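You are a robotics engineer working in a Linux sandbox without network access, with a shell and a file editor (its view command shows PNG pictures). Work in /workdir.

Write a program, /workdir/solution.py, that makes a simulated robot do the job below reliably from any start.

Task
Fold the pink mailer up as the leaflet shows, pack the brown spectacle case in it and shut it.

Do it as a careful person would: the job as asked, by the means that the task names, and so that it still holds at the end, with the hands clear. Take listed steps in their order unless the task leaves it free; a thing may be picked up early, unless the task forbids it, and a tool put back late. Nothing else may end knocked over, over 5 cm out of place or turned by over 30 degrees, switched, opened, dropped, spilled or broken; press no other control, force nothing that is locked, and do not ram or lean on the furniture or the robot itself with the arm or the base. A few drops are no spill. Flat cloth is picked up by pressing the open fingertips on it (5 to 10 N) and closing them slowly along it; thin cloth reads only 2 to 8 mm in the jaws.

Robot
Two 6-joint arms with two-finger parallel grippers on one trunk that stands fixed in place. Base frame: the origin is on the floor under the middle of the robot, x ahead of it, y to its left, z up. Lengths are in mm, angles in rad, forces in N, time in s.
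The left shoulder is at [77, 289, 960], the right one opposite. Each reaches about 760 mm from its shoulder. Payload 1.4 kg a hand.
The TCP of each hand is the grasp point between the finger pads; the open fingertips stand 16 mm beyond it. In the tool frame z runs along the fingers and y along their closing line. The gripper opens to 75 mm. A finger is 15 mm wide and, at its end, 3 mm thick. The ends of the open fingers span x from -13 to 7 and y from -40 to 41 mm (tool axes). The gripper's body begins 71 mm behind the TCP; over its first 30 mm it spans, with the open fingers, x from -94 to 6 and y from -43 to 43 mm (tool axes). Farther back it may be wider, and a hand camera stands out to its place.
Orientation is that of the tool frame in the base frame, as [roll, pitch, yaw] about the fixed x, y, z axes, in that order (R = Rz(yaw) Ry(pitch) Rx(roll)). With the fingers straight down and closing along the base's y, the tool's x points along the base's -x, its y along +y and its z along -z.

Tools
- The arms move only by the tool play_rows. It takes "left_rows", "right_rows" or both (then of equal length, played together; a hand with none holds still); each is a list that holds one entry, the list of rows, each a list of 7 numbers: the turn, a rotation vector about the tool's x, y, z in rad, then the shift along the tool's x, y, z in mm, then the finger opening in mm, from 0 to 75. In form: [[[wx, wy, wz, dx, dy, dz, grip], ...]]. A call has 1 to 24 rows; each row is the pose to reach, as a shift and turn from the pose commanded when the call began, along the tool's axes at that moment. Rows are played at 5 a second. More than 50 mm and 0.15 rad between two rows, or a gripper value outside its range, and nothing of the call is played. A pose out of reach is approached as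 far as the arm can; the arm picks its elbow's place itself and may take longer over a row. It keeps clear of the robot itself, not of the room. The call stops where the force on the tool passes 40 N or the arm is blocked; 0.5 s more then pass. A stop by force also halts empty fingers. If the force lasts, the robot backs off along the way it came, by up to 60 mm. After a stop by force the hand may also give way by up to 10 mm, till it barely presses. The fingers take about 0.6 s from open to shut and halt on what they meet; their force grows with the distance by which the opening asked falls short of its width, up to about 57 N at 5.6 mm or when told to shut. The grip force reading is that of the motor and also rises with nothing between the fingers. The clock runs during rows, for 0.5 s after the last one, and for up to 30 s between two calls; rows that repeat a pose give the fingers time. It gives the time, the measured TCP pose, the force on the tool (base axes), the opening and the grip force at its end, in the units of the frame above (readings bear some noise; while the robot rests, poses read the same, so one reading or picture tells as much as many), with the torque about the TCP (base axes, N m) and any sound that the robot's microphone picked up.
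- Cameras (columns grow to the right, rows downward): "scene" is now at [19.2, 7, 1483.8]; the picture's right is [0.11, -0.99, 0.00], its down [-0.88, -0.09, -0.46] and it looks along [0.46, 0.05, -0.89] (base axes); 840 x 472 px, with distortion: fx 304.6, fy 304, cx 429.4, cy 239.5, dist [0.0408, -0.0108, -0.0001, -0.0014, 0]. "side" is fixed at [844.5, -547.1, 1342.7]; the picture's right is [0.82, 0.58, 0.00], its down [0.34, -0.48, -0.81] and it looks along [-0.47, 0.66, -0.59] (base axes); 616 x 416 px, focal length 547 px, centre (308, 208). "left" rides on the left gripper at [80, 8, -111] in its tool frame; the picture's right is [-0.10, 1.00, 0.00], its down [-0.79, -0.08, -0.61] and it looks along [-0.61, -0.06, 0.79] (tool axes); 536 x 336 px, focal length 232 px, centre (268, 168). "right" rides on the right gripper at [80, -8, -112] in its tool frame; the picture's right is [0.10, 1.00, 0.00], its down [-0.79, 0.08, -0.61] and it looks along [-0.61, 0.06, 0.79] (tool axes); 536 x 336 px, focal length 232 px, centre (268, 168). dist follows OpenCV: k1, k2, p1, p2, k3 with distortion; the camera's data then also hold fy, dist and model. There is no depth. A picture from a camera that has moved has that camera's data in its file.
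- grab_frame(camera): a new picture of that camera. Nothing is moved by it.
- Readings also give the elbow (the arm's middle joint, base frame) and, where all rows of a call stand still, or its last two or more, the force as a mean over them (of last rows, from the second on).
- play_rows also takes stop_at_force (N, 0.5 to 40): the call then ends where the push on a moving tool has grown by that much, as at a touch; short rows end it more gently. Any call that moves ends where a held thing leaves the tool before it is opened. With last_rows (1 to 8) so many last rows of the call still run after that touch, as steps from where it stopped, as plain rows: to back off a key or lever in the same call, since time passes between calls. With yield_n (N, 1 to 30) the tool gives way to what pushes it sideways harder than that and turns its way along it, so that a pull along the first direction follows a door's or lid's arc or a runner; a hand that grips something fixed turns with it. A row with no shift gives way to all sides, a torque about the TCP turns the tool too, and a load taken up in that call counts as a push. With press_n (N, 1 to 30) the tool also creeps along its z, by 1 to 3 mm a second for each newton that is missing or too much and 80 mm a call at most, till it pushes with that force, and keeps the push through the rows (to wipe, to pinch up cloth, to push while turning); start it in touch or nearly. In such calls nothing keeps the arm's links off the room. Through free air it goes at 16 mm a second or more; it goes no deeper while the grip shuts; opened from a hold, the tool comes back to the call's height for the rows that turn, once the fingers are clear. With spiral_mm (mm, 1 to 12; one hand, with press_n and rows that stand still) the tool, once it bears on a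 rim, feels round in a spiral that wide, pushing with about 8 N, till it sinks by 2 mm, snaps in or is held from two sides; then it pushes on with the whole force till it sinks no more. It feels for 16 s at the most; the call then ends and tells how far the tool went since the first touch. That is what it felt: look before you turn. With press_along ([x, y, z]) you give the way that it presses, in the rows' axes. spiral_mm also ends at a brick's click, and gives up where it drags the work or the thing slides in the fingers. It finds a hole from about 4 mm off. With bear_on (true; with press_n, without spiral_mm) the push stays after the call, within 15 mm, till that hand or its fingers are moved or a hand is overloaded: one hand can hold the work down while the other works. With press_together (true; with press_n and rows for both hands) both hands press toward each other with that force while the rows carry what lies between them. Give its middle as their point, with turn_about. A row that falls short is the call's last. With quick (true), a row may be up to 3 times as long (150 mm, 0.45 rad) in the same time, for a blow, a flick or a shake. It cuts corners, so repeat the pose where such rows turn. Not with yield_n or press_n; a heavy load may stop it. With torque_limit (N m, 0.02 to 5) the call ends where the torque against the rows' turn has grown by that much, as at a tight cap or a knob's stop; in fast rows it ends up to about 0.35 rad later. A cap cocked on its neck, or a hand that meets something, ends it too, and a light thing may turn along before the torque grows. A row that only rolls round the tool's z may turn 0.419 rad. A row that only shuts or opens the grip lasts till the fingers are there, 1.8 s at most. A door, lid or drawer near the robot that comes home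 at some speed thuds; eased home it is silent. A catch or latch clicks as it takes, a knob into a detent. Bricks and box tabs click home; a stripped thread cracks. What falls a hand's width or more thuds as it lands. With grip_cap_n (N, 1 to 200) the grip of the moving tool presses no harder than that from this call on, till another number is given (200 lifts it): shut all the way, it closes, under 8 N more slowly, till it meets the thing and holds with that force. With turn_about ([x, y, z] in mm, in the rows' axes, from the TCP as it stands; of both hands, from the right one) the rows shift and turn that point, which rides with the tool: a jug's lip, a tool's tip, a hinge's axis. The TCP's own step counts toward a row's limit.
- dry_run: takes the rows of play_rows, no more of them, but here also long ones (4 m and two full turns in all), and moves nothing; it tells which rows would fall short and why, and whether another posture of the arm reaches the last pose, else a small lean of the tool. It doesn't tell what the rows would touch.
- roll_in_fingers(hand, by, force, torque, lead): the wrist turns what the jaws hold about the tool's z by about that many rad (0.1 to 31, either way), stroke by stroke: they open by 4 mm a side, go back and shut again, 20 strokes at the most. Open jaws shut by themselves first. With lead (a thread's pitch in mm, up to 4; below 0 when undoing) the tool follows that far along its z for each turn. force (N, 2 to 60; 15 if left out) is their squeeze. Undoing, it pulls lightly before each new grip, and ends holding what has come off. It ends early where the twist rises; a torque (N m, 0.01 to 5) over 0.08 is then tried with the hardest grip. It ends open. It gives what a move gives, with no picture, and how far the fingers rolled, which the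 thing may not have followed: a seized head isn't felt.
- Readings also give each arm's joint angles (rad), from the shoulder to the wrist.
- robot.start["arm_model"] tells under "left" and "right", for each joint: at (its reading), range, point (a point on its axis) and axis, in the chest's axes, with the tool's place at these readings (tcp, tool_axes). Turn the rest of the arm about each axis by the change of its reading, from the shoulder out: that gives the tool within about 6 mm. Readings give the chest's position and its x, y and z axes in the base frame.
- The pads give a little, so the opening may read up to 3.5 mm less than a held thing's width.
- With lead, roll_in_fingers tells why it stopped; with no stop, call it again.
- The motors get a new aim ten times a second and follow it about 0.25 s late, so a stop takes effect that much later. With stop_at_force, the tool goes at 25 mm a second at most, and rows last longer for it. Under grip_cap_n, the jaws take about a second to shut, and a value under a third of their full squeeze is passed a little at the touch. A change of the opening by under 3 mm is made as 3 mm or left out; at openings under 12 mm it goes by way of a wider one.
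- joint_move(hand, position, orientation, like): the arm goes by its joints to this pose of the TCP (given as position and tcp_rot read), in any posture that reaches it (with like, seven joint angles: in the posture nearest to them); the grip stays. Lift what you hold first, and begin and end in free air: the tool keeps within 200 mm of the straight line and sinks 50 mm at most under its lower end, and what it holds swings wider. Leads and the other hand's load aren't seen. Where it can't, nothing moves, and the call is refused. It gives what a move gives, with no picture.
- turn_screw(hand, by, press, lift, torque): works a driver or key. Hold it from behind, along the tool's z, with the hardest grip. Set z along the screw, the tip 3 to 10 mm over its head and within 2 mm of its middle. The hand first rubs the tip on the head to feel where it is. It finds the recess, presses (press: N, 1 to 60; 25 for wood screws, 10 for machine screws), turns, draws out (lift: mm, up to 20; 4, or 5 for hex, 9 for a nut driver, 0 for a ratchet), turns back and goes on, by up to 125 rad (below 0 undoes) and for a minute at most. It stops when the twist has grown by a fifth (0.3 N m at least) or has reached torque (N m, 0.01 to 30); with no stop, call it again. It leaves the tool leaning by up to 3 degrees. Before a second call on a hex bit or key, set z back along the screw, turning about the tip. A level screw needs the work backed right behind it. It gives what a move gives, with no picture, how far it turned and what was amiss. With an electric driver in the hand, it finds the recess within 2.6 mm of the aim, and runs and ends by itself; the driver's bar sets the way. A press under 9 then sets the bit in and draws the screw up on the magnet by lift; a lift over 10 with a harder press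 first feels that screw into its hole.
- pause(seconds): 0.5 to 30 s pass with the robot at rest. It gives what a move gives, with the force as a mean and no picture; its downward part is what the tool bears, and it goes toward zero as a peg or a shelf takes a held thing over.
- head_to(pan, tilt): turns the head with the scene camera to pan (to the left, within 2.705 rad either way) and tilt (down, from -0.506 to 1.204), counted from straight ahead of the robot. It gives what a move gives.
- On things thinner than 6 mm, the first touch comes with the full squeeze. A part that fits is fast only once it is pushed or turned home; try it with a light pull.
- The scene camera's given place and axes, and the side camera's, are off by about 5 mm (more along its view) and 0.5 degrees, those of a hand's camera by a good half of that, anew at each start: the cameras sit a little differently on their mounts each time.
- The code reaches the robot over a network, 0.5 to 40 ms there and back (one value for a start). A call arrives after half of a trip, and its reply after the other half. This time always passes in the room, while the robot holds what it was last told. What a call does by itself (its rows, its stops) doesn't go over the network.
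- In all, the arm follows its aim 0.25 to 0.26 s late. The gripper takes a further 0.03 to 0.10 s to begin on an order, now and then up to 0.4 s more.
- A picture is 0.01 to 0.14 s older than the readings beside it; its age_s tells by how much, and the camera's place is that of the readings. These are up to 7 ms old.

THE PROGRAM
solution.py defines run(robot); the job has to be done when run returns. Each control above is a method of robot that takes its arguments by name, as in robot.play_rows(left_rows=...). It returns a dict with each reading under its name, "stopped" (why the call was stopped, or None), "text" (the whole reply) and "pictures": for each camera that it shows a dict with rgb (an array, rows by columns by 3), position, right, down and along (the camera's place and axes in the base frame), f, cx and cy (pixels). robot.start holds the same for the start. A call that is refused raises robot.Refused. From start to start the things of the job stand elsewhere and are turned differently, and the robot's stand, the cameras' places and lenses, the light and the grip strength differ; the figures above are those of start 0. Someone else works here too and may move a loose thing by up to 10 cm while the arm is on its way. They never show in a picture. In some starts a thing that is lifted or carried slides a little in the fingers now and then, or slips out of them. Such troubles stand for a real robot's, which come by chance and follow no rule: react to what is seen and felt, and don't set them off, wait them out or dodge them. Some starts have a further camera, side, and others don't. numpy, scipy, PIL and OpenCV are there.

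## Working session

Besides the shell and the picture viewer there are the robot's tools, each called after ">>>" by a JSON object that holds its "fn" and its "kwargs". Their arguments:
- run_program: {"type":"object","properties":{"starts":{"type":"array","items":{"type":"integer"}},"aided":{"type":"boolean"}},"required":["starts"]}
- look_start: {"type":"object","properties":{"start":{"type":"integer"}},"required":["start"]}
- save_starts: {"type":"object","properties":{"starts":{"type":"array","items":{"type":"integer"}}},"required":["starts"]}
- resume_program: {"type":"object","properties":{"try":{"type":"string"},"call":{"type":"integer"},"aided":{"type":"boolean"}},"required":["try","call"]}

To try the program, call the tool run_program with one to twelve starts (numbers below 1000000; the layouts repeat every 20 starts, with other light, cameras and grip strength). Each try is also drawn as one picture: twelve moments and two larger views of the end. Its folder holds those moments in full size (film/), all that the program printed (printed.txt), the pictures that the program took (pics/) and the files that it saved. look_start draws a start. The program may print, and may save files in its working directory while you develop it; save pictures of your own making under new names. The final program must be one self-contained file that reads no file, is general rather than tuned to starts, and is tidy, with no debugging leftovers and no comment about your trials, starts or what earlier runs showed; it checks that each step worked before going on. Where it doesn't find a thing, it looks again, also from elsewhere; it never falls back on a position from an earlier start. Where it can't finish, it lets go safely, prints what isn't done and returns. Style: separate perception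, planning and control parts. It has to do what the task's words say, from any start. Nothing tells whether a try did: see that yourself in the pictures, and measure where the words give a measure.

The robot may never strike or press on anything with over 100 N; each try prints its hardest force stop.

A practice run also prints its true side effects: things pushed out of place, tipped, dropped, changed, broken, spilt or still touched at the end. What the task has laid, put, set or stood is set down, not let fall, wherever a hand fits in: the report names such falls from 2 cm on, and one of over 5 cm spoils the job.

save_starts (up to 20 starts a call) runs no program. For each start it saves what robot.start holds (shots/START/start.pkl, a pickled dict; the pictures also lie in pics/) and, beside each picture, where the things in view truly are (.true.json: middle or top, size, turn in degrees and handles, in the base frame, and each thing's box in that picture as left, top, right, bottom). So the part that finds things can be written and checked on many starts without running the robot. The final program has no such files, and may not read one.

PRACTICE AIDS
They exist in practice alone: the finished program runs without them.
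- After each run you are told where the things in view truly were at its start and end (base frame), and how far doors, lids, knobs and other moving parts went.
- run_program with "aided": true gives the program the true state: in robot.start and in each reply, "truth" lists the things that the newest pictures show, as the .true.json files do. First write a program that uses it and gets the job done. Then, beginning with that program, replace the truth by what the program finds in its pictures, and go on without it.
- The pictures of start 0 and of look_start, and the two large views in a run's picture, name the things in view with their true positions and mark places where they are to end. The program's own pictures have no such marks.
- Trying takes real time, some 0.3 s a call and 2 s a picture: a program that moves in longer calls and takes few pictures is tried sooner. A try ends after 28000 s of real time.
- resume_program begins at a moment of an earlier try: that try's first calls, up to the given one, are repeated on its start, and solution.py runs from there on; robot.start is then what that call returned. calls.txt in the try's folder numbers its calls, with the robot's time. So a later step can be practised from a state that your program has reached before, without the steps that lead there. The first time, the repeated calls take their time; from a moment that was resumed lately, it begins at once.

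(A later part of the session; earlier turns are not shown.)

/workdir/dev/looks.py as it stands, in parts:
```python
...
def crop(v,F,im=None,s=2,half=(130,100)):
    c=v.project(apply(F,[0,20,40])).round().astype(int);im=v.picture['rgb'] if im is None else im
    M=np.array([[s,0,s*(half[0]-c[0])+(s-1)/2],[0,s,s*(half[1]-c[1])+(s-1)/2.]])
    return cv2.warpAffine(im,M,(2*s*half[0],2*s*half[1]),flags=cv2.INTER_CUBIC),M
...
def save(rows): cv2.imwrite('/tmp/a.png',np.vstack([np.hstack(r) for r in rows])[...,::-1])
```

View /workdir/runs/150_start200/film.png

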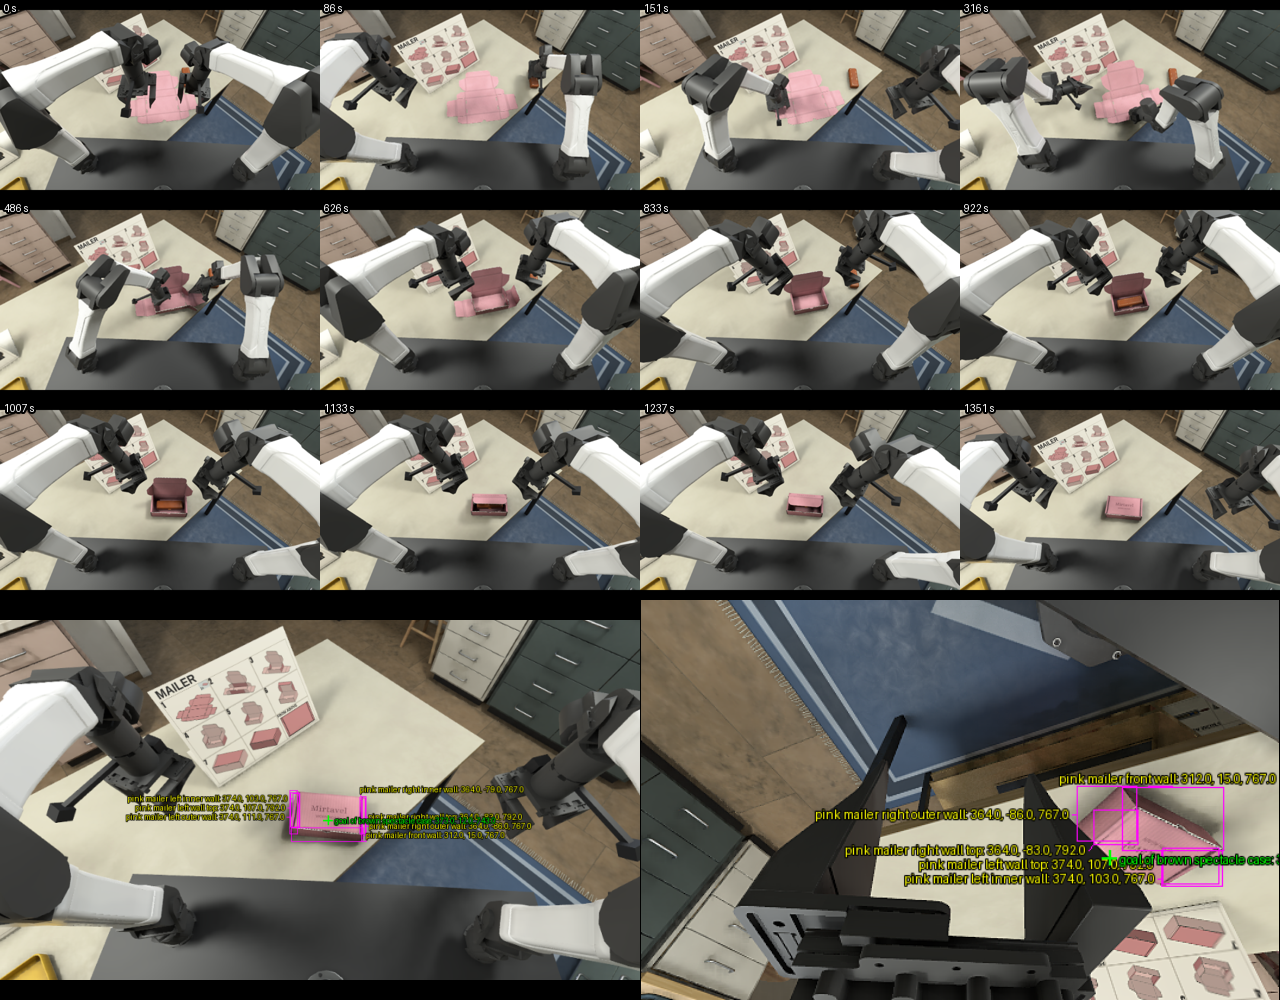

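```bash
cd /workdir; cat > dev/endpics.py <<'E'
import sys,glob
from PIL import Image, ImageDraw
ds=sorted(glob.glob(f'/workdir/runs/{sys.argv[1]}_start*'))
W,H=300,200
im=Image.new('RGB',(W*4,H*((len(ds)+1)//2)))
for i,d in enumerate(ds):
    for k,c in enumerate(('left','right')):
        f=max(glob.glob(f'{d}/pics/*_{c}.png'),key=lambda f:int(f.split('/')[-1].split('_')[0]))
        p=Image.open(f).convert('RGB').crop((148,0,388,160)).rotate(180).resize((W,H),Image.LANCZOS)
        ImageDraw.Draw(p).text((4,4),d.split('start')[1]+' '+c,fill=(255,255,0))
        im.paste(p,((i%2*2+k)*W,i//2*H))
im.save(f'/workdir/dev/ends_{sys.argv[1]}.png')
E
python3 dev/endpics.py 150
```

```text
(no output)
```

View /workdir/dev/ends_150.png

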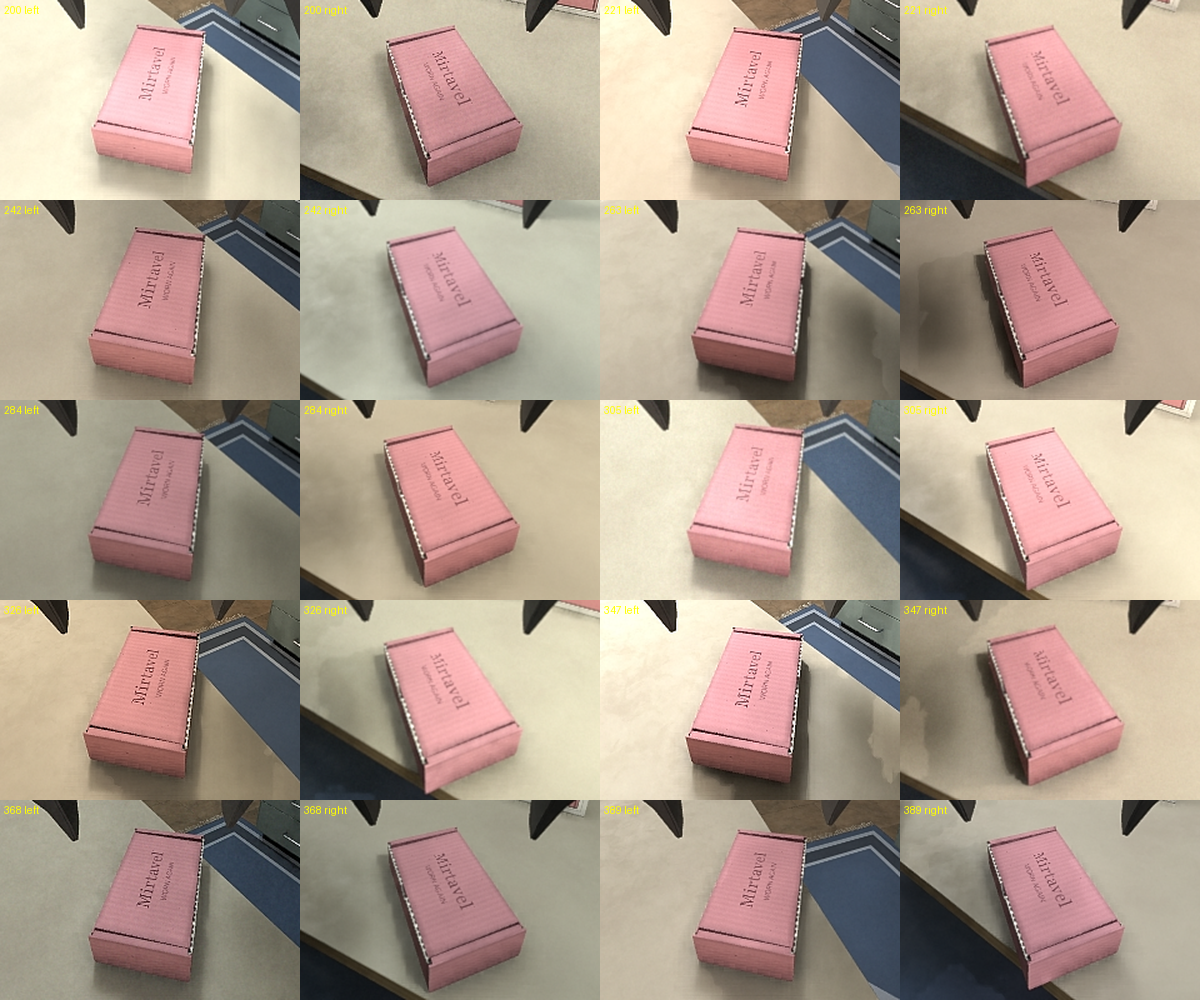

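>>> {"fn": "run_program", "kwargs": {"starts": [410,431,452,473,494,515,536,557,578,599]}}

```text
start 410: the program ran to its end; ended at 1402 s after 803 calls; force stops 2, the hardest at 40 N; side effects: none; picture: runs/151_start410/film.png
truly, at the start (base frame, mm): pink mailer middle [360.0, 81.0, 741.0], turned 3.0 degrees; brown spectacle case middle [575.0, -42.0, 756.0], turned -98.0 degrees; pink mailer inside top [360.0, 85.0, 743.0], turned 3.0 degrees; pink mailer lid middle [353.0, 243.0, 741.0], turned to -0.0 degrees (shut 90.0, open 0.0); pink mailer back wall middle [356.0, 163.0, 741.0], turned to -0.0 degrees (shut 90.0, open 0.0); pink mailer left lid wing middle [247.0, 240.0, 741.0], turned to 0.0 degrees (shut 90.0, open 0.0); pink mailer left back ear middle [237.0, 156.0, 741.0], turned to 0.0 degrees (shut 90.0, open 0.0); pink mailer tuck flap middle [349.0, 320.0, 741.0], turned to -0.0 degrees (shut 90.0, open 0.0); pink mailer right lid wing middle [458.0, 250.0, 741.0], turned to 0.0 degrees (shut 90.0, open 0.0); pink mailer right back ear middle [476.0, 167.0, 741.0], turned to 0.0 degrees (shut 90.0, open 0.0); pink mailer left outer wall middle [236.0, 75.0, 741.0], turned to -0.0 degrees (shut 90.0, open 0.0); pink mailer left wall top middle [207.0, 74.0, 741.0], turned to 0.0 degrees (shut 90.0, open 0.0); pink mailer right outer wall middle [484.0, 87.0, 741.0], turned to -0.0 degrees (shut 90.0, open 0.0); pink mailer left inner wall middle [179.0, 73.0, 741.0], turned to 0.0 degrees (shut 90.0, open 0.0); pink mailer front wall middle [364.0, -1.0, 741.0], turned to 0.0 degrees (shut 90.0, open 0.0); pink mailer right wall top middle [513.0, 88.0, 741.0], turned to 0.0 degrees (shut 90.0, open 0.0)
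truly, at the end (base frame, mm): pink mailer middle [406.0, 4.0, 741.0], turned -88.0 degrees; brown spectacle case middle [420.0, 2.0, 759.0], turned -84.0 degrees; pink mailer inside top [410.0, 4.0, 743.0], turned -88.0 degrees; leaflet middle [550.0, 409.0, 873.0], turned -45.0 degrees; pink mailer right wall top middle [409.0, -91.0, 793.0], turned to 89.0 degrees (shut 90.0, open 0.0); pink mailer left wall top middle [402.0, 99.0, 792.0], turned to 91.1 degrees (shut 90.0, open 0.0); pink mailer right front ear middle [377.0, -92.0, 766.0], turned to 89.5 degrees (shut 90.0, open 0.0); pink mailer left front ear middle [370.0, 98.0, 766.0], turned to 89.5 degrees (shut 90.0, open 0.0); pink mailer right outer wall middle [409.0, -94.0, 767.0], turned to 89.4 degrees (shut 90.0, open 0.0); pink mailer left outer wall middle [402.0, 103.0, 767.0], turned to 89.4 degrees (shut 90.0, open 0.0); pink mailer right inner wall middle [409.0, -87.0, 768.0], turned to 90.2 degrees (shut 90.0, open 0.0); pink mailer right lid wing middle [408.0, -80.0, 772.0], turned to 98.3 degrees (shut 90.0, open 0.0); pink mailer left inner wall middle [402.0, 96.0, 767.0], turned to 88.1 degrees (shut 90.0, open 0.0); pink mailer left lid wing middle [402.0, 89.0, 772.0], turned to 97.4 degrees (shut 90.0, open 0.0); pink mailer right back ear middle [440.0, -90.0, 765.0], turned to 89.5 degrees (shut 90.0, open 0.0); pink mailer left back ear middle [433.0, 100.0, 765.0], turned to 89.5 degrees (shut 90.0, open 0.0)
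truly, parts that move: pink mailer lid turns from 90 (shut) to 0 (open) degrees: -0 at the start, -4.6 to 91.2 on the way, 91.1 at the end; pink mailer back wall turns from 90 (shut) to 0 (open) degrees: -0 at the start, -0.2 to 144 on the way, 91.3 at the end; pink mailer left lid wing turns from 90 (shut) to 0 (open) degrees: 0 at the start, 0 to 172 on the way, 97.4 at the end; pink mailer left back ear turns from 90 (shut) to 0 (open) degrees: 0 at the start, -20.6 to 159.2 on the way, 89.5 at the end; pink mailer tuck flap turns from 90 (shut) to 0 (open) degrees: -0 at the start, -0 to 126.6 on the way, 88.3 at the end; pink mailer right lid wing turns from 90 (shut) to 0 (open) degrees: 0 at the start, 0 to 172 on the way, 98.3 at the end; pink mailer right back ear turns from 90 (shut) to 0 (open) degrees: 0 at the start, -6.5 to 156.4 on the way, 89.5 at the end; pink mailer left outer wall turns from 90 (shut) to 0 (open) degrees: -0 at the start, -7.8 to 90.5 on the way, 89.4 at the end
slide_blank: stopped in row 2 (right hand): the force on the tool passed its limit at 40 N (the readings are from after the stop); the commanded pose is now the measured one
raise_front_wall: stopped in row 1 (left hand): the force on the tool passed its limit at 40 N (the readings are from after the stop); the commanded pose is now the measured one
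The case is packed and the mailer is shut.

start 431: the program ran to its end; ended at 1200 s after 696 calls; force stops 0; side effects: none; picture: runs/151_start431/film.png
truly, at the start (base frame, mm): pink mailer middle [357.0, 98.0, 741.0], turned -26.0 degrees; brown spectacle case middle [621.0, -11.0, 756.0], turned 158.0 degrees; pink mailer inside top [359.0, 101.0, 743.0], turned -26.0 degrees; pink mailer front wall middle [321.0, 25.0, 741.0], turned to 0.0 degrees (shut 90.0, open 0.0); pink mailer right front ear middle [428.0, -28.0, 741.0], turned to -0.0 degrees (shut 90.0, open 0.0); pink mailer left outer wall middle [246.0, 153.0, 741.0], turned to -0.0 degrees (shut 90.0, open 0.0); pink mailer left back ear middle [286.0, 223.0, 741.0], turned to 0.0 degrees (shut 90.0, open 0.0); pink mailer left wall top middle [220.0, 166.0, 741.0], turned to 0.0 degrees (shut 90.0, open 0.0); pink mailer left inner wall middle [195.0, 178.0, 741.0], turned to 0.0 degrees (shut 90.0, open 0.0); pink mailer back wall middle [393.0, 171.0, 741.0], turned to -0.0 degrees (shut 90.0, open 0.0); pink mailer left front ear middle [214.0, 79.0, 741.0], turned to -0.0 degrees (shut 90.0, open 0.0); pink mailer right outer wall middle [468.0, 43.0, 741.0], turned to -0.0 degrees (shut 90.0, open 0.0); pink mailer left lid wing middle [335.0, 292.0, 741.0], turned to 0.0 degrees (shut 90.0, open 0.0); pink mailer right wall top middle [494.0, 30.0, 741.0], turned to 0.0 degrees (shut 90.0, open 0.0); pink mailer right inner wall middle [519.0, 17.0, 741.0], turned to 0.0 degrees (shut 90.0, open 0.0); pink mailer lid middle [429.0, 243.0, 741.0], turned to -0.0 degrees (shut 90.0, open 0.0)
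truly, at the end (base frame, mm): pink mailer middle [416.0, 21.0, 741.0], turned -87.0 degrees; brown spectacle case middle [417.0, 21.0, 759.0], turned -88.0 degrees; pink mailer inside top [420.0, 21.0, 743.0], turned -87.0 degrees; pink mailer left wall top middle [411.0, 116.0, 792.0], turned to 93.3 degrees (shut 90.0, open 0.0); pink mailer left front ear middle [378.0, 114.0, 766.0], turned to 89.5 degrees (shut 90.0, open 0.0); pink mailer left outer wall middle [410.0, 119.0, 767.0], turned to 89.5 degrees (shut 90.0, open 0.0); pink mailer left inner wall middle [411.0, 112.0, 767.0], turned to 85.8 degrees (shut 90.0, open 0.0); pink mailer right wall top middle [421.0, -74.0, 793.0], turned to 90.4 degrees (shut 90.0, open 0.0); pink mailer left lid wing middle [411.0, 105.0, 772.0], turned to 98.1 degrees (shut 90.0, open 0.0); pink mailer right front ear middle [388.0, -76.0, 766.0], turned to 89.5 degrees (shut 90.0, open 0.0); pink mailer left back ear middle [442.0, 117.0, 765.0], turned to 89.5 degrees (shut 90.0, open 0.0); pink mailer right outer wall middle [421.0, -78.0, 767.0], turned to 89.5 degrees (shut 90.0, open 0.0); pink mailer right inner wall middle [420.0, -71.0, 767.0], turned to 89.7 degrees (shut 90.0, open 0.0); pink mailer right lid wing middle [420.0, -64.0, 772.0], turned to 98.3 degrees (shut 90.0, open 0.0); pink mailer right back ear middle [452.0, -73.0, 765.0], turned to 89.5 degrees (shut 90.0, open 0.0); leaflet middle [660.0, 351.0, 873.0], turned -42.0 degrees
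truly, parts that move: pink mailer front wall turns from 90 (shut) to 0 (open) degrees: 0 at the start, 0 to 160.5 on the way, 89.1 at the end; pink mailer right front ear turns from 90 (shut) to 0 (open) degrees: -0 at the start, -77 to 152 on the way, 89.5 at the end; pink mailer left outer wall turns from 90 (shut) to 0 (open) degrees: -0 at the start, -2.4 to 90.5 on the way, 89.5 at the end; pink mailer left back ear turns from 90 (shut) to 0 (open) degrees: 0 at the start, -18.7 to 157.4 on the way, 89.5 at the end; pink mailer left wall top turns from 90 (shut) to 0 (open) degrees: 0 at the start, -0.3 to 99 on the way, 93.3 at the end; pink mailer left inner wall turns from 90 (shut) to 0 (open) degrees: 0 at the start, 0 to 102.7 on the way, 85.8 at the end; pink mailer back wall turns from 90 (shut) to 0 (open) degrees: -0 at the start, -0.2 to 143.2 on the way, 91.3 at the end; pink mailer left front ear turns from 90 (shut) to 0 (open) degrees: -0 at the start, -77 to 168.7 on the way, 89.5 at the end
The case is packed and the mailer is shut.

start 452: the program ran to its end; ended at 1190 s after 688 calls; force stops 0; side effects: none; picture: runs/151_start452/film.png
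truly, at the start (base frame, mm): pink mailer middle [407.0, 110.0, 741.0], turned -17.0 degrees; brown spectacle case middle [624.0, -93.0, 756.0], turned -149.0 degrees; pink mailer inside top [408.0, 114.0, 743.0], turned -17.0 degrees; pink mailer left back ear middle [317.0, 222.0, 741.0], turned to 0.0 degrees (shut 90.0, open 0.0); pink mailer left lid wing middle [355.0, 298.0, 741.0], turned to 0.0 degrees (shut 90.0, open 0.0); pink mailer left outer wall middle [289.0, 147.0, 741.0], turned to -0.0 degrees (shut 90.0, open 0.0); pink mailer left wall top middle [261.0, 155.0, 741.0], turned to 0.0 degrees (shut 90.0, open 0.0); pink mailer back wall middle [431.0, 188.0, 741.0], turned to -0.0 degrees (shut 90.0, open 0.0); pink mailer left inner wall middle [234.0, 164.0, 741.0], turned to 0.0 degrees (shut 90.0, open 0.0); pink mailer lid middle [455.0, 265.0, 741.0], turned to -0.0 degrees (shut 90.0, open 0.0); pink mailer left front ear middle [269.0, 68.0, 741.0], turned to -0.0 degrees (shut 90.0, open 0.0); pink mailer tuck flap middle [478.0, 338.0, 741.0], turned to -0.0 degrees (shut 90.0, open 0.0); pink mailer front wall middle [383.0, 32.0, 741.0], turned to 0.0 degrees (shut 90.0, open 0.0); pink mailer right back ear middle [545.0, 152.0, 741.0], turned to 0.0 degrees (shut 90.0, open 0.0); pink mailer right lid wing middle [556.0, 235.0, 741.0], turned to 0.0 degrees (shut 90.0, open 0.0); pink mailer right outer wall middle [526.0, 73.0, 741.0], turned to -0.0 degrees (shut 90.0, open 0.0)
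truly, at the end (base frame, mm): pink mailer middle [412.0, 19.0, 741.0], turned -89.0 degrees; brown spectacle case middle [414.0, 18.0, 759.0], turned -87.0 degrees; pink mailer inside top [416.0, 19.0, 743.0], turned -89.0 degrees; pink mailer left wall top middle [410.0, 114.0, 792.0], turned to 92.0 degrees (shut 90.0, open 0.0); pink mailer left front ear middle [377.0, 113.0, 766.0], turned to 89.5 degrees (shut 90.0, open 0.0); pink mailer left outer wall middle [410.0, 117.0, 767.0], turned to 89.5 degrees (shut 90.0, open 0.0); pink mailer left inner wall middle [410.0, 110.0, 767.0], turned to 87.2 degrees (shut 90.0, open 0.0); pink mailer left lid wing middle [410.0, 103.0, 772.0], turned to 98.0 degrees (shut 90.0, open 0.0); pink mailer left back ear middle [441.0, 115.0, 765.0], turned to 89.5 degrees (shut 90.0, open 0.0); pink mailer right wall top middle [414.0, -76.0, 793.0], turned to 89.3 degrees (shut 90.0, open 0.0); pink mailer right front ear middle [381.0, -77.0, 766.0], turned to 89.5 degrees (shut 90.0, open 0.0); pink mailer right outer wall middle [414.0, -80.0, 767.0], turned to 89.4 degrees (shut 90.0, open 0.0); pink mailer right inner wall middle [414.0, -73.0, 768.0], turned to 89.9 degrees (shut 90.0, open 0.0); pink mailer right lid wing middle [413.0, -66.0, 772.0], turned to 98.1 degrees (shut 90.0, open 0.0); pink mailer right back ear middle [445.0, -76.0, 765.0], turned to 89.5 degrees (shut 90.0, open 0.0); leaflet middle [654.0, 377.0, 873.0], turned -37.0 degrees
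truly, parts that move: pink mailer left back ear turns from 90 (shut) to 0 (open) degrees: 0 at the start, -20.2 to 157.1 on the way, 89.5 at the end; pink mailer left lid wing turns from 90 (shut) to 0 (open) degrees: 0 at the start, 0 to 172 on the way, 98 at the end; pink mailer left outer wall turns from 90 (shut) to 0 (open) degrees: -0 at the start, -4.8 to 90.5 on the way, 89.5 at the end; pink mailer left wall top turns from 90 (shut) to 0 (open) degrees: 0 at the start, -0.2 to 98.9 on the way, 92 at the end; pink mailer back wall turns from 90 (shut) to 0 (open) degrees: -0 at the start, -0.2 to 143.8 on the way, 91.3 at the end; pink mailer left inner wall turns from 90 (shut) to 0 (open) degrees: 0 at the start, 0 to 105.6 on the way, 87.2 at the end; pink mailer lid turns from 90 (shut) to 0 (open) degrees: -0 at the start, -3.9 to 91.2 on the way, 91.2 at the end; pink mailer left front ear turns from 90 (shut) to 0 (open) degrees: -0 at the start, -75.3 to 168.8 on the way, 89.5 at the end
The case is packed and the mailer is shut.

start 473: the program ran to its end; ended at 1281 s after 724 calls; force stops 0; side effects: none; picture: runs/151_start473/film.png
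truly, at the start (base frame, mm): pink mailer middle [273.0, 143.0, 741.0], turned -55.0 degrees; brown spectacle case middle [574.0, -26.0, 756.0], turned -160.0 degrees; pink mailer inside top [276.0, 145.0, 743.0], turned -55.0 degrees; pink mailer left back ear middle [269.0, 287.0, 741.0], turned to 0.0 degrees (shut 90.0, open 0.0); pink mailer back wall middle [340.0, 190.0, 741.0], turned to -0.0 degrees (shut 90.0, open 0.0); pink mailer left lid wing middle [346.0, 323.0, 741.0], turned to 0.0 degrees (shut 90.0, open 0.0); pink mailer left outer wall middle [201.0, 244.0, 741.0], turned to -0.0 degrees (shut 90.0, open 0.0); pink mailer lid middle [405.0, 237.0, 741.0], turned to -0.0 degrees (shut 90.0, open 0.0); pink mailer left wall top middle [184.0, 267.0, 741.0], turned to 0.0 degrees (shut 90.0, open 0.0); pink mailer left inner wall middle [168.0, 290.0, 741.0], turned to 0.0 degrees (shut 90.0, open 0.0); pink mailer tuck flap middle [468.0, 281.0, 741.0], turned to -0.0 degrees (shut 90.0, open 0.0); pink mailer left front ear middle [138.0, 193.0, 741.0], turned to -0.0 degrees (shut 90.0, open 0.0); pink mailer front wall middle [206.0, 95.0, 741.0], turned to 0.0 degrees (shut 90.0, open 0.0); pink mailer right back ear middle [408.0, 92.0, 741.0], turned to 0.0 degrees (shut 90.0, open 0.0); pink mailer right lid wing middle [468.0, 151.0, 741.0], turned to 0.0 degrees (shut 90.0, open 0.0); pink mailer right outer wall middle [345.0, 41.0, 741.0], turned to -0.0 degrees (shut 90.0, open 0.0)
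truly, at the end (base frame, mm): pink mailer middle [377.0, -18.0, 741.0], turned -88.0 degrees; brown spectacle case middle [391.0, -21.0, 759.0], turned -85.0 degrees; pink mailer inside top [381.0, -18.0, 743.0], turned -88.0 degrees; pink mailer right wall top middle [380.0, -113.0, 793.0], turned to 89.3 degrees (shut 90.0, open 0.0); pink mailer right front ear middle [348.0, -114.0, 766.0], turned to 89.5 degrees (shut 90.0, open 0.0); pink mailer left wall top middle [375.0, 77.0, 792.0], turned to 91.0 degrees (shut 90.0, open 0.0); pink mailer right outer wall middle [380.0, -116.0, 767.0], turned to 89.4 degrees (shut 90.0, open 0.0); pink mailer left front ear middle [342.0, 76.0, 766.0], turned to 89.5 degrees (shut 90.0, open 0.0); pink mailer right inner wall middle [380.0, -109.0, 768.0], turned to 89.9 degrees (shut 90.0, open 0.0); leaflet middle [608.0, 365.0, 873.0], turned -53.0 degrees; pink mailer right lid wing middle [380.0, -103.0, 772.0], turned to 97.2 degrees (shut 90.0, open 0.0); pink mailer left outer wall middle [374.0, 81.0, 767.0], turned to 89.4 degrees (shut 90.0, open 0.0); pink mailer left inner wall middle [375.0, 73.0, 767.0], turned to 88.2 degrees (shut 90.0, open 0.0); pink mailer right back ear middle [412.0, -112.0, 765.0], turned to 89.5 degrees (shut 90.0, open 0.0); pink mailer left lid wing middle [375.0, 66.0, 772.0], turned to 98.5 degrees (shut 90.0, open 0.0); pink mailer left back ear middle [406.0, 78.0, 765.0], turned to 89.5 degrees (shut 90.0, open 0.0)
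truly, parts that move: pink mailer left back ear turns from 90 (shut) to 0 (open) degrees: 0 at the start, -27.9 to 155.5 on the way, 89.5 at the end; pink mailer back wall turns from 90 (shut) to 0 (open) degrees: -0 at the start, -0.1 to 146.9 on the way, 91.3 at the end; pink mailer left lid wing turns from 90 (shut) to 0 (open) degrees: 0 at the start, 0 to 172 on the way, 98.5 at the end; pink mailer left outer wall turns from 90 (shut) to 0 (open) degrees: -0 at the start, -5.9 to 90.5 on the way, 89.4 at the end; pink mailer lid turns from 90 (shut) to 0 (open) degrees: -0 at the start, -7.1 to 91.1 on the way, 91.1 at the end; pink mailer left wall top turns from 90 (shut) to 0 (open) degrees: 0 at the start, -0.6 to 98.6 on the way, 91 at the end; pink mailer left inner wall turns from 90 (shut) to 0 (open) degrees: 0 at the start, -0.1 to 104.2 on the way, 88.2 at the end; pink mailer tuck flap turns from 90 (shut) to 0 (open) degrees: -0 at the start, -0.1 to 127.6 on the way, 88.4 at the end
The case is packed and the mailer is shut.

start 494: the program ran to its end; ended at 1227 s after 713 calls; force stops 0; side effects: none; picture: runs/151_start494/film.png
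truly, at the start (base frame, mm): pink mailer middle [319.0, 26.0, 741.0], turned -57.0 degrees; brown spectacle case middle [522.0, -162.0, 756.0], turned 66.0 degrees; pink mailer inside top [322.0, 28.0, 743.0], turned -57.0 degrees; pink mailer left back ear middle [320.0, 170.0, 741.0], turned to 0.0 degrees (shut 90.0, open 0.0); pink mailer left outer wall middle [251.0, 129.0, 741.0], turned to -0.0 degrees (shut 90.0, open 0.0); pink mailer left wall top middle [235.0, 154.0, 741.0], turned to 0.0 degrees (shut 90.0, open 0.0); pink mailer left inner wall middle [219.0, 177.0, 741.0], turned to 0.0 degrees (shut 90.0, open 0.0); pink mailer back wall middle [387.0, 71.0, 741.0], turned to -0.0 degrees (shut 90.0, open 0.0); pink mailer left lid wing middle [398.0, 204.0, 741.0], turned to 0.0 degrees (shut 90.0, open 0.0); pink mailer left front ear middle [186.0, 81.0, 741.0], turned to -0.0 degrees (shut 90.0, open 0.0); pink mailer lid middle [454.0, 115.0, 741.0], turned to -0.0 degrees (shut 90.0, open 0.0); pink mailer front wall middle [250.0, -19.0, 741.0], turned to 0.0 degrees (shut 90.0, open 0.0); pink mailer tuck flap middle [519.0, 157.0, 741.0], turned to -0.0 degrees (shut 90.0, open 0.0); pink mailer right back ear middle [452.0, -30.0, 741.0], turned to 0.0 degrees (shut 90.0, open 0.0); pink mailer right outer wall middle [387.0, -78.0, 741.0], turned to -0.0 degrees (shut 90.0, open 0.0); pink mailer right lid wing middle [514.0, 28.0, 741.0], turned to 0.0 degrees (shut 90.0, open 0.0)
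truly, at the end (base frame, mm): pink mailer middle [410.0, -14.0, 741.0], turned -91.0 degrees; brown spectacle case middle [413.0, -15.0, 759.0], turned 90.0 degrees; pink mailer inside top [414.0, -14.0, 743.0], turned -91.0 degrees; leaflet middle [605.0, 357.0, 873.0], turned -40.0 degrees; pink mailer right wall top middle [409.0, -109.0, 793.0], turned to 88.3 degrees (shut 90.0, open 0.0); pink mailer left wall top middle [411.0, 82.0, 792.0], turned to 91.4 degrees (shut 90.0, open 0.0); pink mailer right front ear middle [376.0, -108.0, 766.0], turned to 89.5 degrees (shut 90.0, open 0.0); pink mailer left front ear middle [379.0, 82.0, 766.0], turned to 89.5 degrees (shut 90.0, open 0.0); pink mailer right outer wall middle [408.0, -112.0, 767.0], turned to 89.4 degrees (shut 90.0, open 0.0); pink mailer left outer wall middle [411.0, 85.0, 767.0], turned to 89.5 degrees (shut 90.0, open 0.0); pink mailer right inner wall middle [409.0, -105.0, 768.0], turned to 90.9 degrees (shut 90.0, open 0.0); pink mailer left inner wall middle [411.0, 78.0, 767.0], turned to 87.8 degrees (shut 90.0, open 0.0); pink mailer right lid wing middle [408.0, -98.0, 772.0], turned to 98.6 degrees (shut 90.0, open 0.0); pink mailer left lid wing middle [411.0, 71.0, 772.0], turned to 97.0 degrees (shut 90.0, open 0.0); pink mailer left back ear middle [442.0, 81.0, 765.0], turned to 89.5 degrees (shut 90.0, open 0.0); pink mailer right back ear middle [440.0, -109.0, 765.0], turned to 89.5 degrees (shut 90.0, open 0.0)
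truly, parts that move: pink mailer left back ear turns from 90 (shut) to 0 (open) degrees: 0 at the start, -18.2 to 160.7 on the way, 89.5 at the end; pink mailer left outer wall turns from 90 (shut) to 0 (open) degrees: -0 at the start, -4.3 to 90.5 on the way, 89.5 at the end; pink mailer left wall top turns from 90 (shut) to 0 (open) degrees: 0 at the start, -0.1 to 98.7 on the way, 91.4 at the end; pink mailer left inner wall turns from 90 (shut) to 0 (open) degrees: 0 at the start, -0.7 to 107.4 on the way, 87.8 at the end; pink mailer back wall turns from 90 (shut) to 0 (open) degrees: -0 at the start, -0.1 to 143 on the way, 91.3 at the end; pink mailer left lid wing turns from 90 (shut) to 0 (open) degrees: 0 at the start, -1 to 172 on the way, 97 at the end; pink mailer left front ear turns from 90 (shut) to 0 (open) degrees: -0 at the start, -74.7 to 171.8 on the way, 89.5 at the end; pink mailer lid turns from 90 (shut) to 0 (open) degrees: -0 at the start, -2.4 to 91.1 on the way, 91.1 at the end
The case is packed and the mailer is shut.

start 515: the program ran to its end; ended at 1208 s after 690 calls; force stops 0; side effects: none; picture: runs/151_start515/film.png
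truly, at the start (base frame, mm): pink mailer middle [379.0, 56.0, 741.0], turned -73.0 degrees; brown spectacle case middle [671.0, -81.0, 756.0], turned 114.0 degrees; pink mailer inside top [382.0, 58.0, 743.0], turned -73.0 degrees; pink mailer left outer wall middle [342.0, 175.0, 741.0], turned to -0.0 degrees (shut 90.0, open 0.0); pink mailer left wall top middle [333.0, 202.0, 741.0], turned to 0.0 degrees (shut 90.0, open 0.0); pink mailer left inner wall middle [325.0, 229.0, 741.0], turned to 0.0 degrees (shut 90.0, open 0.0); pink mailer left back ear middle [420.0, 194.0, 741.0], turned to 0.0 degrees (shut 90.0, open 0.0); pink mailer left front ear middle [266.0, 147.0, 741.0], turned to -0.0 degrees (shut 90.0, open 0.0); pink mailer back wall middle [457.0, 81.0, 741.0], turned to -0.0 degrees (shut 90.0, open 0.0); pink mailer front wall middle [301.0, 32.0, 741.0], turned to 0.0 degrees (shut 90.0, open 0.0); pink mailer left lid wing middle [504.0, 206.0, 741.0], turned to 0.0 degrees (shut 90.0, open 0.0); pink mailer lid middle [534.0, 104.0, 741.0], turned to -0.0 degrees (shut 90.0, open 0.0); pink mailer right outer wall middle [415.0, -62.0, 741.0], turned to -0.0 degrees (shut 90.0, open 0.0); pink mailer right back ear middle [491.0, -34.0, 741.0], turned to 0.0 degrees (shut 90.0, open 0.0); pink mailer right front ear middle [337.0, -82.0, 741.0], turned to -0.0 degrees (shut 90.0, open 0.0); pink mailer tuck flap middle [607.0, 127.0, 741.0], turned to -0.0 degrees (shut 90.0, open 0.0)
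truly, at the end (base frame, mm): pink mailer middle [388.0, 1.0, 741.0], turned -86.0 degrees; brown spectacle case middle [397.0, -1.0, 759.0], turned -87.0 degrees; pink mailer inside top [392.0, 1.0, 743.0], turned -86.0 degrees; pink mailer left wall top middle [382.0, 96.0, 792.0], turned to 91.5 degrees (shut 90.0, open 0.0); pink mailer left front ear middle [350.0, 94.0, 766.0], turned to 89.5 degrees (shut 90.0, open 0.0); pink mailer left outer wall middle [382.0, 99.0, 767.0], turned to 89.5 degrees (shut 90.0, open 0.0); pink mailer right wall top middle [394.0, -94.0, 793.0], turned to 89.8 degrees (shut 90.0, open 0.0); pink mailer right front ear middle [362.0, -96.0, 766.0], turned to 89.5 degrees (shut 90.0, open 0.0); pink mailer left inner wall middle [382.0, 92.0, 767.0], turned to 87.7 degrees (shut 90.0, open 0.0); pink mailer left lid wing middle [382.0, 85.0, 772.0], turned to 97.7 degrees (shut 90.0, open 0.0); pink mailer right outer wall middle [395.0, -97.0, 767.0], turned to 89.4 degrees (shut 90.0, open 0.0); pink mailer left back ear middle [413.0, 98.0, 765.0], turned to 89.5 degrees (shut 90.0, open 0.0); pink mailer right inner wall middle [394.0, -90.0, 767.0], turned to 89.4 degrees (shut 90.0, open 0.0); pink mailer right lid wing middle [393.0, -83.0, 772.0], turned to 97.6 degrees (shut 90.0, open 0.0); pink mailer right back ear middle [426.0, -92.0, 765.0], turned to 89.5 degrees (shut 90.0, open 0.0); leaflet middle [632.0, 335.0, 873.0], turned -51.0 degrees
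truly, parts that move: pink mailer left outer wall turns from 90 (shut) to 0 (open) degrees: -0 at the start, -3.9 to 90.5 on the way, 89.5 at the end; pink mailer left wall top turns from 90 (shut) to 0 (open) degrees: 0 at the start, -0.1 to 98.8 on the way, 91.5 at the end; pink mailer left inner wall turns from 90 (shut) to 0 (open) degrees: 0 at the start, 0 to 104.9 on the way, 87.7 at the end; pink mailer left back ear turns from 90 (shut) to 0 (open) degrees: 0 at the start, -20.6 to 156.6 on the way, 89.5 at the end; pink mailer left front ear turns from 90 (shut) to 0 (open) degrees: -0 at the start, -76.4 to 164 on the way, 89.5 at the end; pink mailer back wall turns from 90 (shut) to 0 (open) degrees: -0 at the start, -0.1 to 144 on the way, 91.3 at the end; pink mailer front wall turns from 90 (shut) to 0 (open) degrees: 0 at the start, 0 to 160.4 on the way, 89.2 at the end; pink mailer left lid wing turns from 90 (shut) to 0 (open) degrees: 0 at the start, 0 to 172 on the way, 97.7 at the end
The case is packed and the mailer is shut.

start 536: the program ran to its end; ended at 1232 s after 700 calls; force stops 0; side effects: none; picture: runs/151_start536/film.png
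truly, at the start (base frame, mm): pink mailer middle [252.0, 124.0, 741.0], turned -47.0 degrees; brown spectacle case middle [535.0, 34.0, 756.0], turned -141.0 degrees; pink mailer inside top [255.0, 127.0, 743.0], turned -47.0 degrees; pink mailer right front ear middle [274.0, -18.0, 741.0], turned to -0.0 degrees (shut 90.0, open 0.0); pink mailer right wall top middle [356.0, 13.0, 741.0], turned to 0.0 degrees (shut 90.0, open 0.0); pink mailer right outer wall middle [336.0, 34.0, 741.0], turned to -0.0 degrees (shut 90.0, open 0.0); pink mailer right inner wall middle [375.0, -8.0, 741.0], turned to 0.0 degrees (shut 90.0, open 0.0); pink mailer back wall middle [312.0, 180.0, 741.0], turned to -0.0 degrees (shut 90.0, open 0.0); pink mailer lid middle [371.0, 235.0, 741.0], turned to -0.0 degrees (shut 90.0, open 0.0); pink mailer front wall middle [192.0, 69.0, 741.0], turned to 0.0 degrees (shut 90.0, open 0.0); pink mailer left lid wing middle [300.0, 313.0, 741.0], turned to 0.0 degrees (shut 90.0, open 0.0); pink mailer left back ear middle [230.0, 267.0, 741.0], turned to 0.0 degrees (shut 90.0, open 0.0); pink mailer tuck flap middle [427.0, 287.0, 741.0], turned to -0.0 degrees (shut 90.0, open 0.0); pink mailer right lid wing middle [444.0, 159.0, 741.0], turned to 0.0 degrees (shut 90.0, open 0.0); pink mailer right back ear middle [392.0, 92.0, 741.0], turned to 0.0 degrees (shut 90.0, open 0.0); pink mailer left outer wall middle [167.0, 215.0, 741.0], turned to -0.0 degrees (shut 90.0, open 0.0)
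truly, at the end (base frame, mm): pink mailer middle [405.0, 9.0, 741.0], turned -92.0 degrees; brown spectacle case middle [411.0, 8.0, 759.0], turned -89.0 degrees; pink mailer inside top [409.0, 9.0, 743.0], turned -92.0 degrees; leaflet middle [576.0, 379.0, 873.0], turned -47.0 degrees; pink mailer left wall top middle [408.0, 104.0, 792.0], turned to 92.6 degrees (shut 90.0, open 0.0); pink mailer right wall top middle [402.0, -87.0, 793.0], turned to 89.5 degrees (shut 90.0, open 0.0); pink mailer left front ear middle [375.0, 105.0, 766.0], turned to 89.5 degrees (shut 90.0, open 0.0); pink mailer right front ear middle [370.0, -85.0, 766.0], turned to 89.5 degrees (shut 90.0, open 0.0); pink mailer left outer wall middle [408.0, 107.0, 767.0], turned to 89.5 degrees (shut 90.0, open 0.0); pink mailer right outer wall middle [402.0, -90.0, 767.0], turned to 89.4 degrees (shut 90.0, open 0.0); pink mailer left inner wall middle [408.0, 100.0, 767.0], turned to 86.6 degrees (shut 90.0, open 0.0); pink mailer right inner wall middle [402.0, -83.0, 768.0], turned to 89.7 degrees (shut 90.0, open 0.0); pink mailer left lid wing middle [407.0, 92.0, 772.0], turned to 102.0 degrees (shut 90.0, open 0.0); pink mailer right lid wing middle [402.0, -75.0, 772.0], turned to 101.4 degrees (shut 90.0, open 0.0); pink mailer right back ear middle [433.0, -87.0, 765.0], turned to 89.5 degrees (shut 90.0, open 0.0); pink mailer left back ear middle [439.0, 103.0, 765.0], turned to 89.5 degrees (shut 90.0, open 0.0)
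truly, parts that move: pink mailer right front ear turns from 90 (shut) to 0 (open) degrees: -0 at the start, -74.5 to 152.1 on the way, 89.5 at the end; pink mailer right wall top turns from 90 (shut) to 0 (open) degrees: 0 at the start, -0.1 to 91.1 on the way, 89.5 at the end; pink mailer right outer wall turns from 90 (shut) to 0 (open) degrees: -0 at the start, -0.1 to 90.6 on the way, 89.4 at the end; pink mailer right inner wall turns from 90 (shut) to 0 (open) degrees: 0 at the start, 0 to 110.9 on the way, 89.7 at the end; pink mailer back wall turns from 90 (shut) to 0 (open) degrees: -0 at the start, -0.1 to 144.6 on the way, 91.3 at the end; pink mailer lid turns from 90 (shut) to 0 (open) degrees: -0 at the start, -5.7 to 91.1 on the way, 91.1 at the end; pink mailer front wall turns from 90 (shut) to 0 (open) degrees: 0 at the start, 0 to 159.8 on the way, 89.1 at the end; pink mailer left lid wing turns from 90 (shut) to 0 (open) degrees: 0 at the start, -2 to 172 on the way, 102 at the end
The case is packed and the mailer is shut.

start 557: the program ran to its end; ended at 1204 s after 683 calls; force stops 0; side effects: none; picture: runs/151_start557/film.png
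truly, at the start (base frame, mm): pink mailer middle [371.0, 5.0, 741.0], turned -69.0 degrees; brown spectacle case middle [553.0, -136.0, 756.0], turned 60.0 degrees; pink mailer inside top [375.0, 7.0, 743.0], turned -69.0 degrees; pink mailer left outer wall middle [327.0, 121.0, 741.0], turned to -0.0 degrees (shut 90.0, open 0.0); pink mailer left wall top middle [317.0, 148.0, 741.0], turned to 0.0 degrees (shut 90.0, open 0.0); pink mailer left inner wall middle [306.0, 174.0, 741.0], turned to 0.0 degrees (shut 90.0, open 0.0); pink mailer left front ear middle [253.0, 88.0, 741.0], turned to -0.0 degrees (shut 90.0, open 0.0); pink mailer left back ear middle [404.0, 146.0, 741.0], turned to 0.0 degrees (shut 90.0, open 0.0); pink mailer right front ear middle [339.0, -135.0, 741.0], turned to -0.0 degrees (shut 90.0, open 0.0); pink mailer front wall middle [295.0, -24.0, 741.0], turned to 0.0 degrees (shut 90.0, open 0.0); pink mailer back wall middle [448.0, 35.0, 741.0], turned to -0.0 degrees (shut 90.0, open 0.0); pink mailer right outer wall middle [416.0, -110.0, 741.0], turned to -0.0 degrees (shut 90.0, open 0.0); pink mailer right wall top middle [426.0, -137.0, 741.0], turned to 0.0 degrees (shut 90.0, open 0.0); pink mailer right inner wall middle [436.0, -164.0, 741.0], turned to 0.0 degrees (shut 90.0, open 0.0); pink mailer left lid wing middle [487.0, 162.0, 741.0], turned to 0.0 degrees (shut 90.0, open 0.0); pink mailer lid middle [523.0, 64.0, 741.0], turned to -0.0 degrees (shut 90.0, open 0.0)
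truly, at the end (base frame, mm): pink mailer middle [400.0, 11.0, 741.0], turned -84.0 degrees; brown spectacle case middle [408.0, 12.0, 759.0], turned 99.0 degrees; pink mailer inside top [404.0, 12.0, 743.0], turned -84.0 degrees; pink mailer left wall top middle [389.0, 106.0, 793.0], turned to 90.4 degrees (shut 90.0, open 0.0); pink mailer right wall top middle [411.0, -83.0, 793.0], turned to 89.7 degrees (shut 90.0, open 0.0); pink mailer right front ear middle [379.0, -87.0, 766.0], turned to 89.5 degrees (shut 90.0, open 0.0); pink mailer left front ear middle [357.0, 102.0, 766.0], turned to 89.5 degrees (shut 90.0, open 0.0); pink mailer left outer wall middle [389.0, 109.0, 767.0], turned to 89.4 degrees (shut 90.0, open 0.0); pink mailer right outer wall middle [411.0, -87.0, 767.0], turned to 89.4 degrees (shut 90.0, open 0.0); pink mailer left inner wall middle [390.0, 102.0, 767.0], turned to 88.8 degrees (shut 90.0, open 0.0); pink mailer right inner wall middle [410.0, -80.0, 768.0], turned to 89.5 degrees (shut 90.0, open 0.0); pink mailer left lid wing middle [390.0, 95.0, 772.0], turned to 97.8 degrees (shut 90.0, open 0.0); pink mailer right lid wing middle [409.0, -73.0, 772.0], turned to 98.2 degrees (shut 90.0, open 0.0); pink mailer left back ear middle [420.0, 109.0, 765.0], turned to 89.5 degrees (shut 90.0, open 0.0); pink mailer right back ear middle [442.0, -80.0, 765.0], turned to 89.5 degrees (shut 90.0, open 0.0); leaflet middle [637.0, 326.0, 873.0], turned -38.0 degrees
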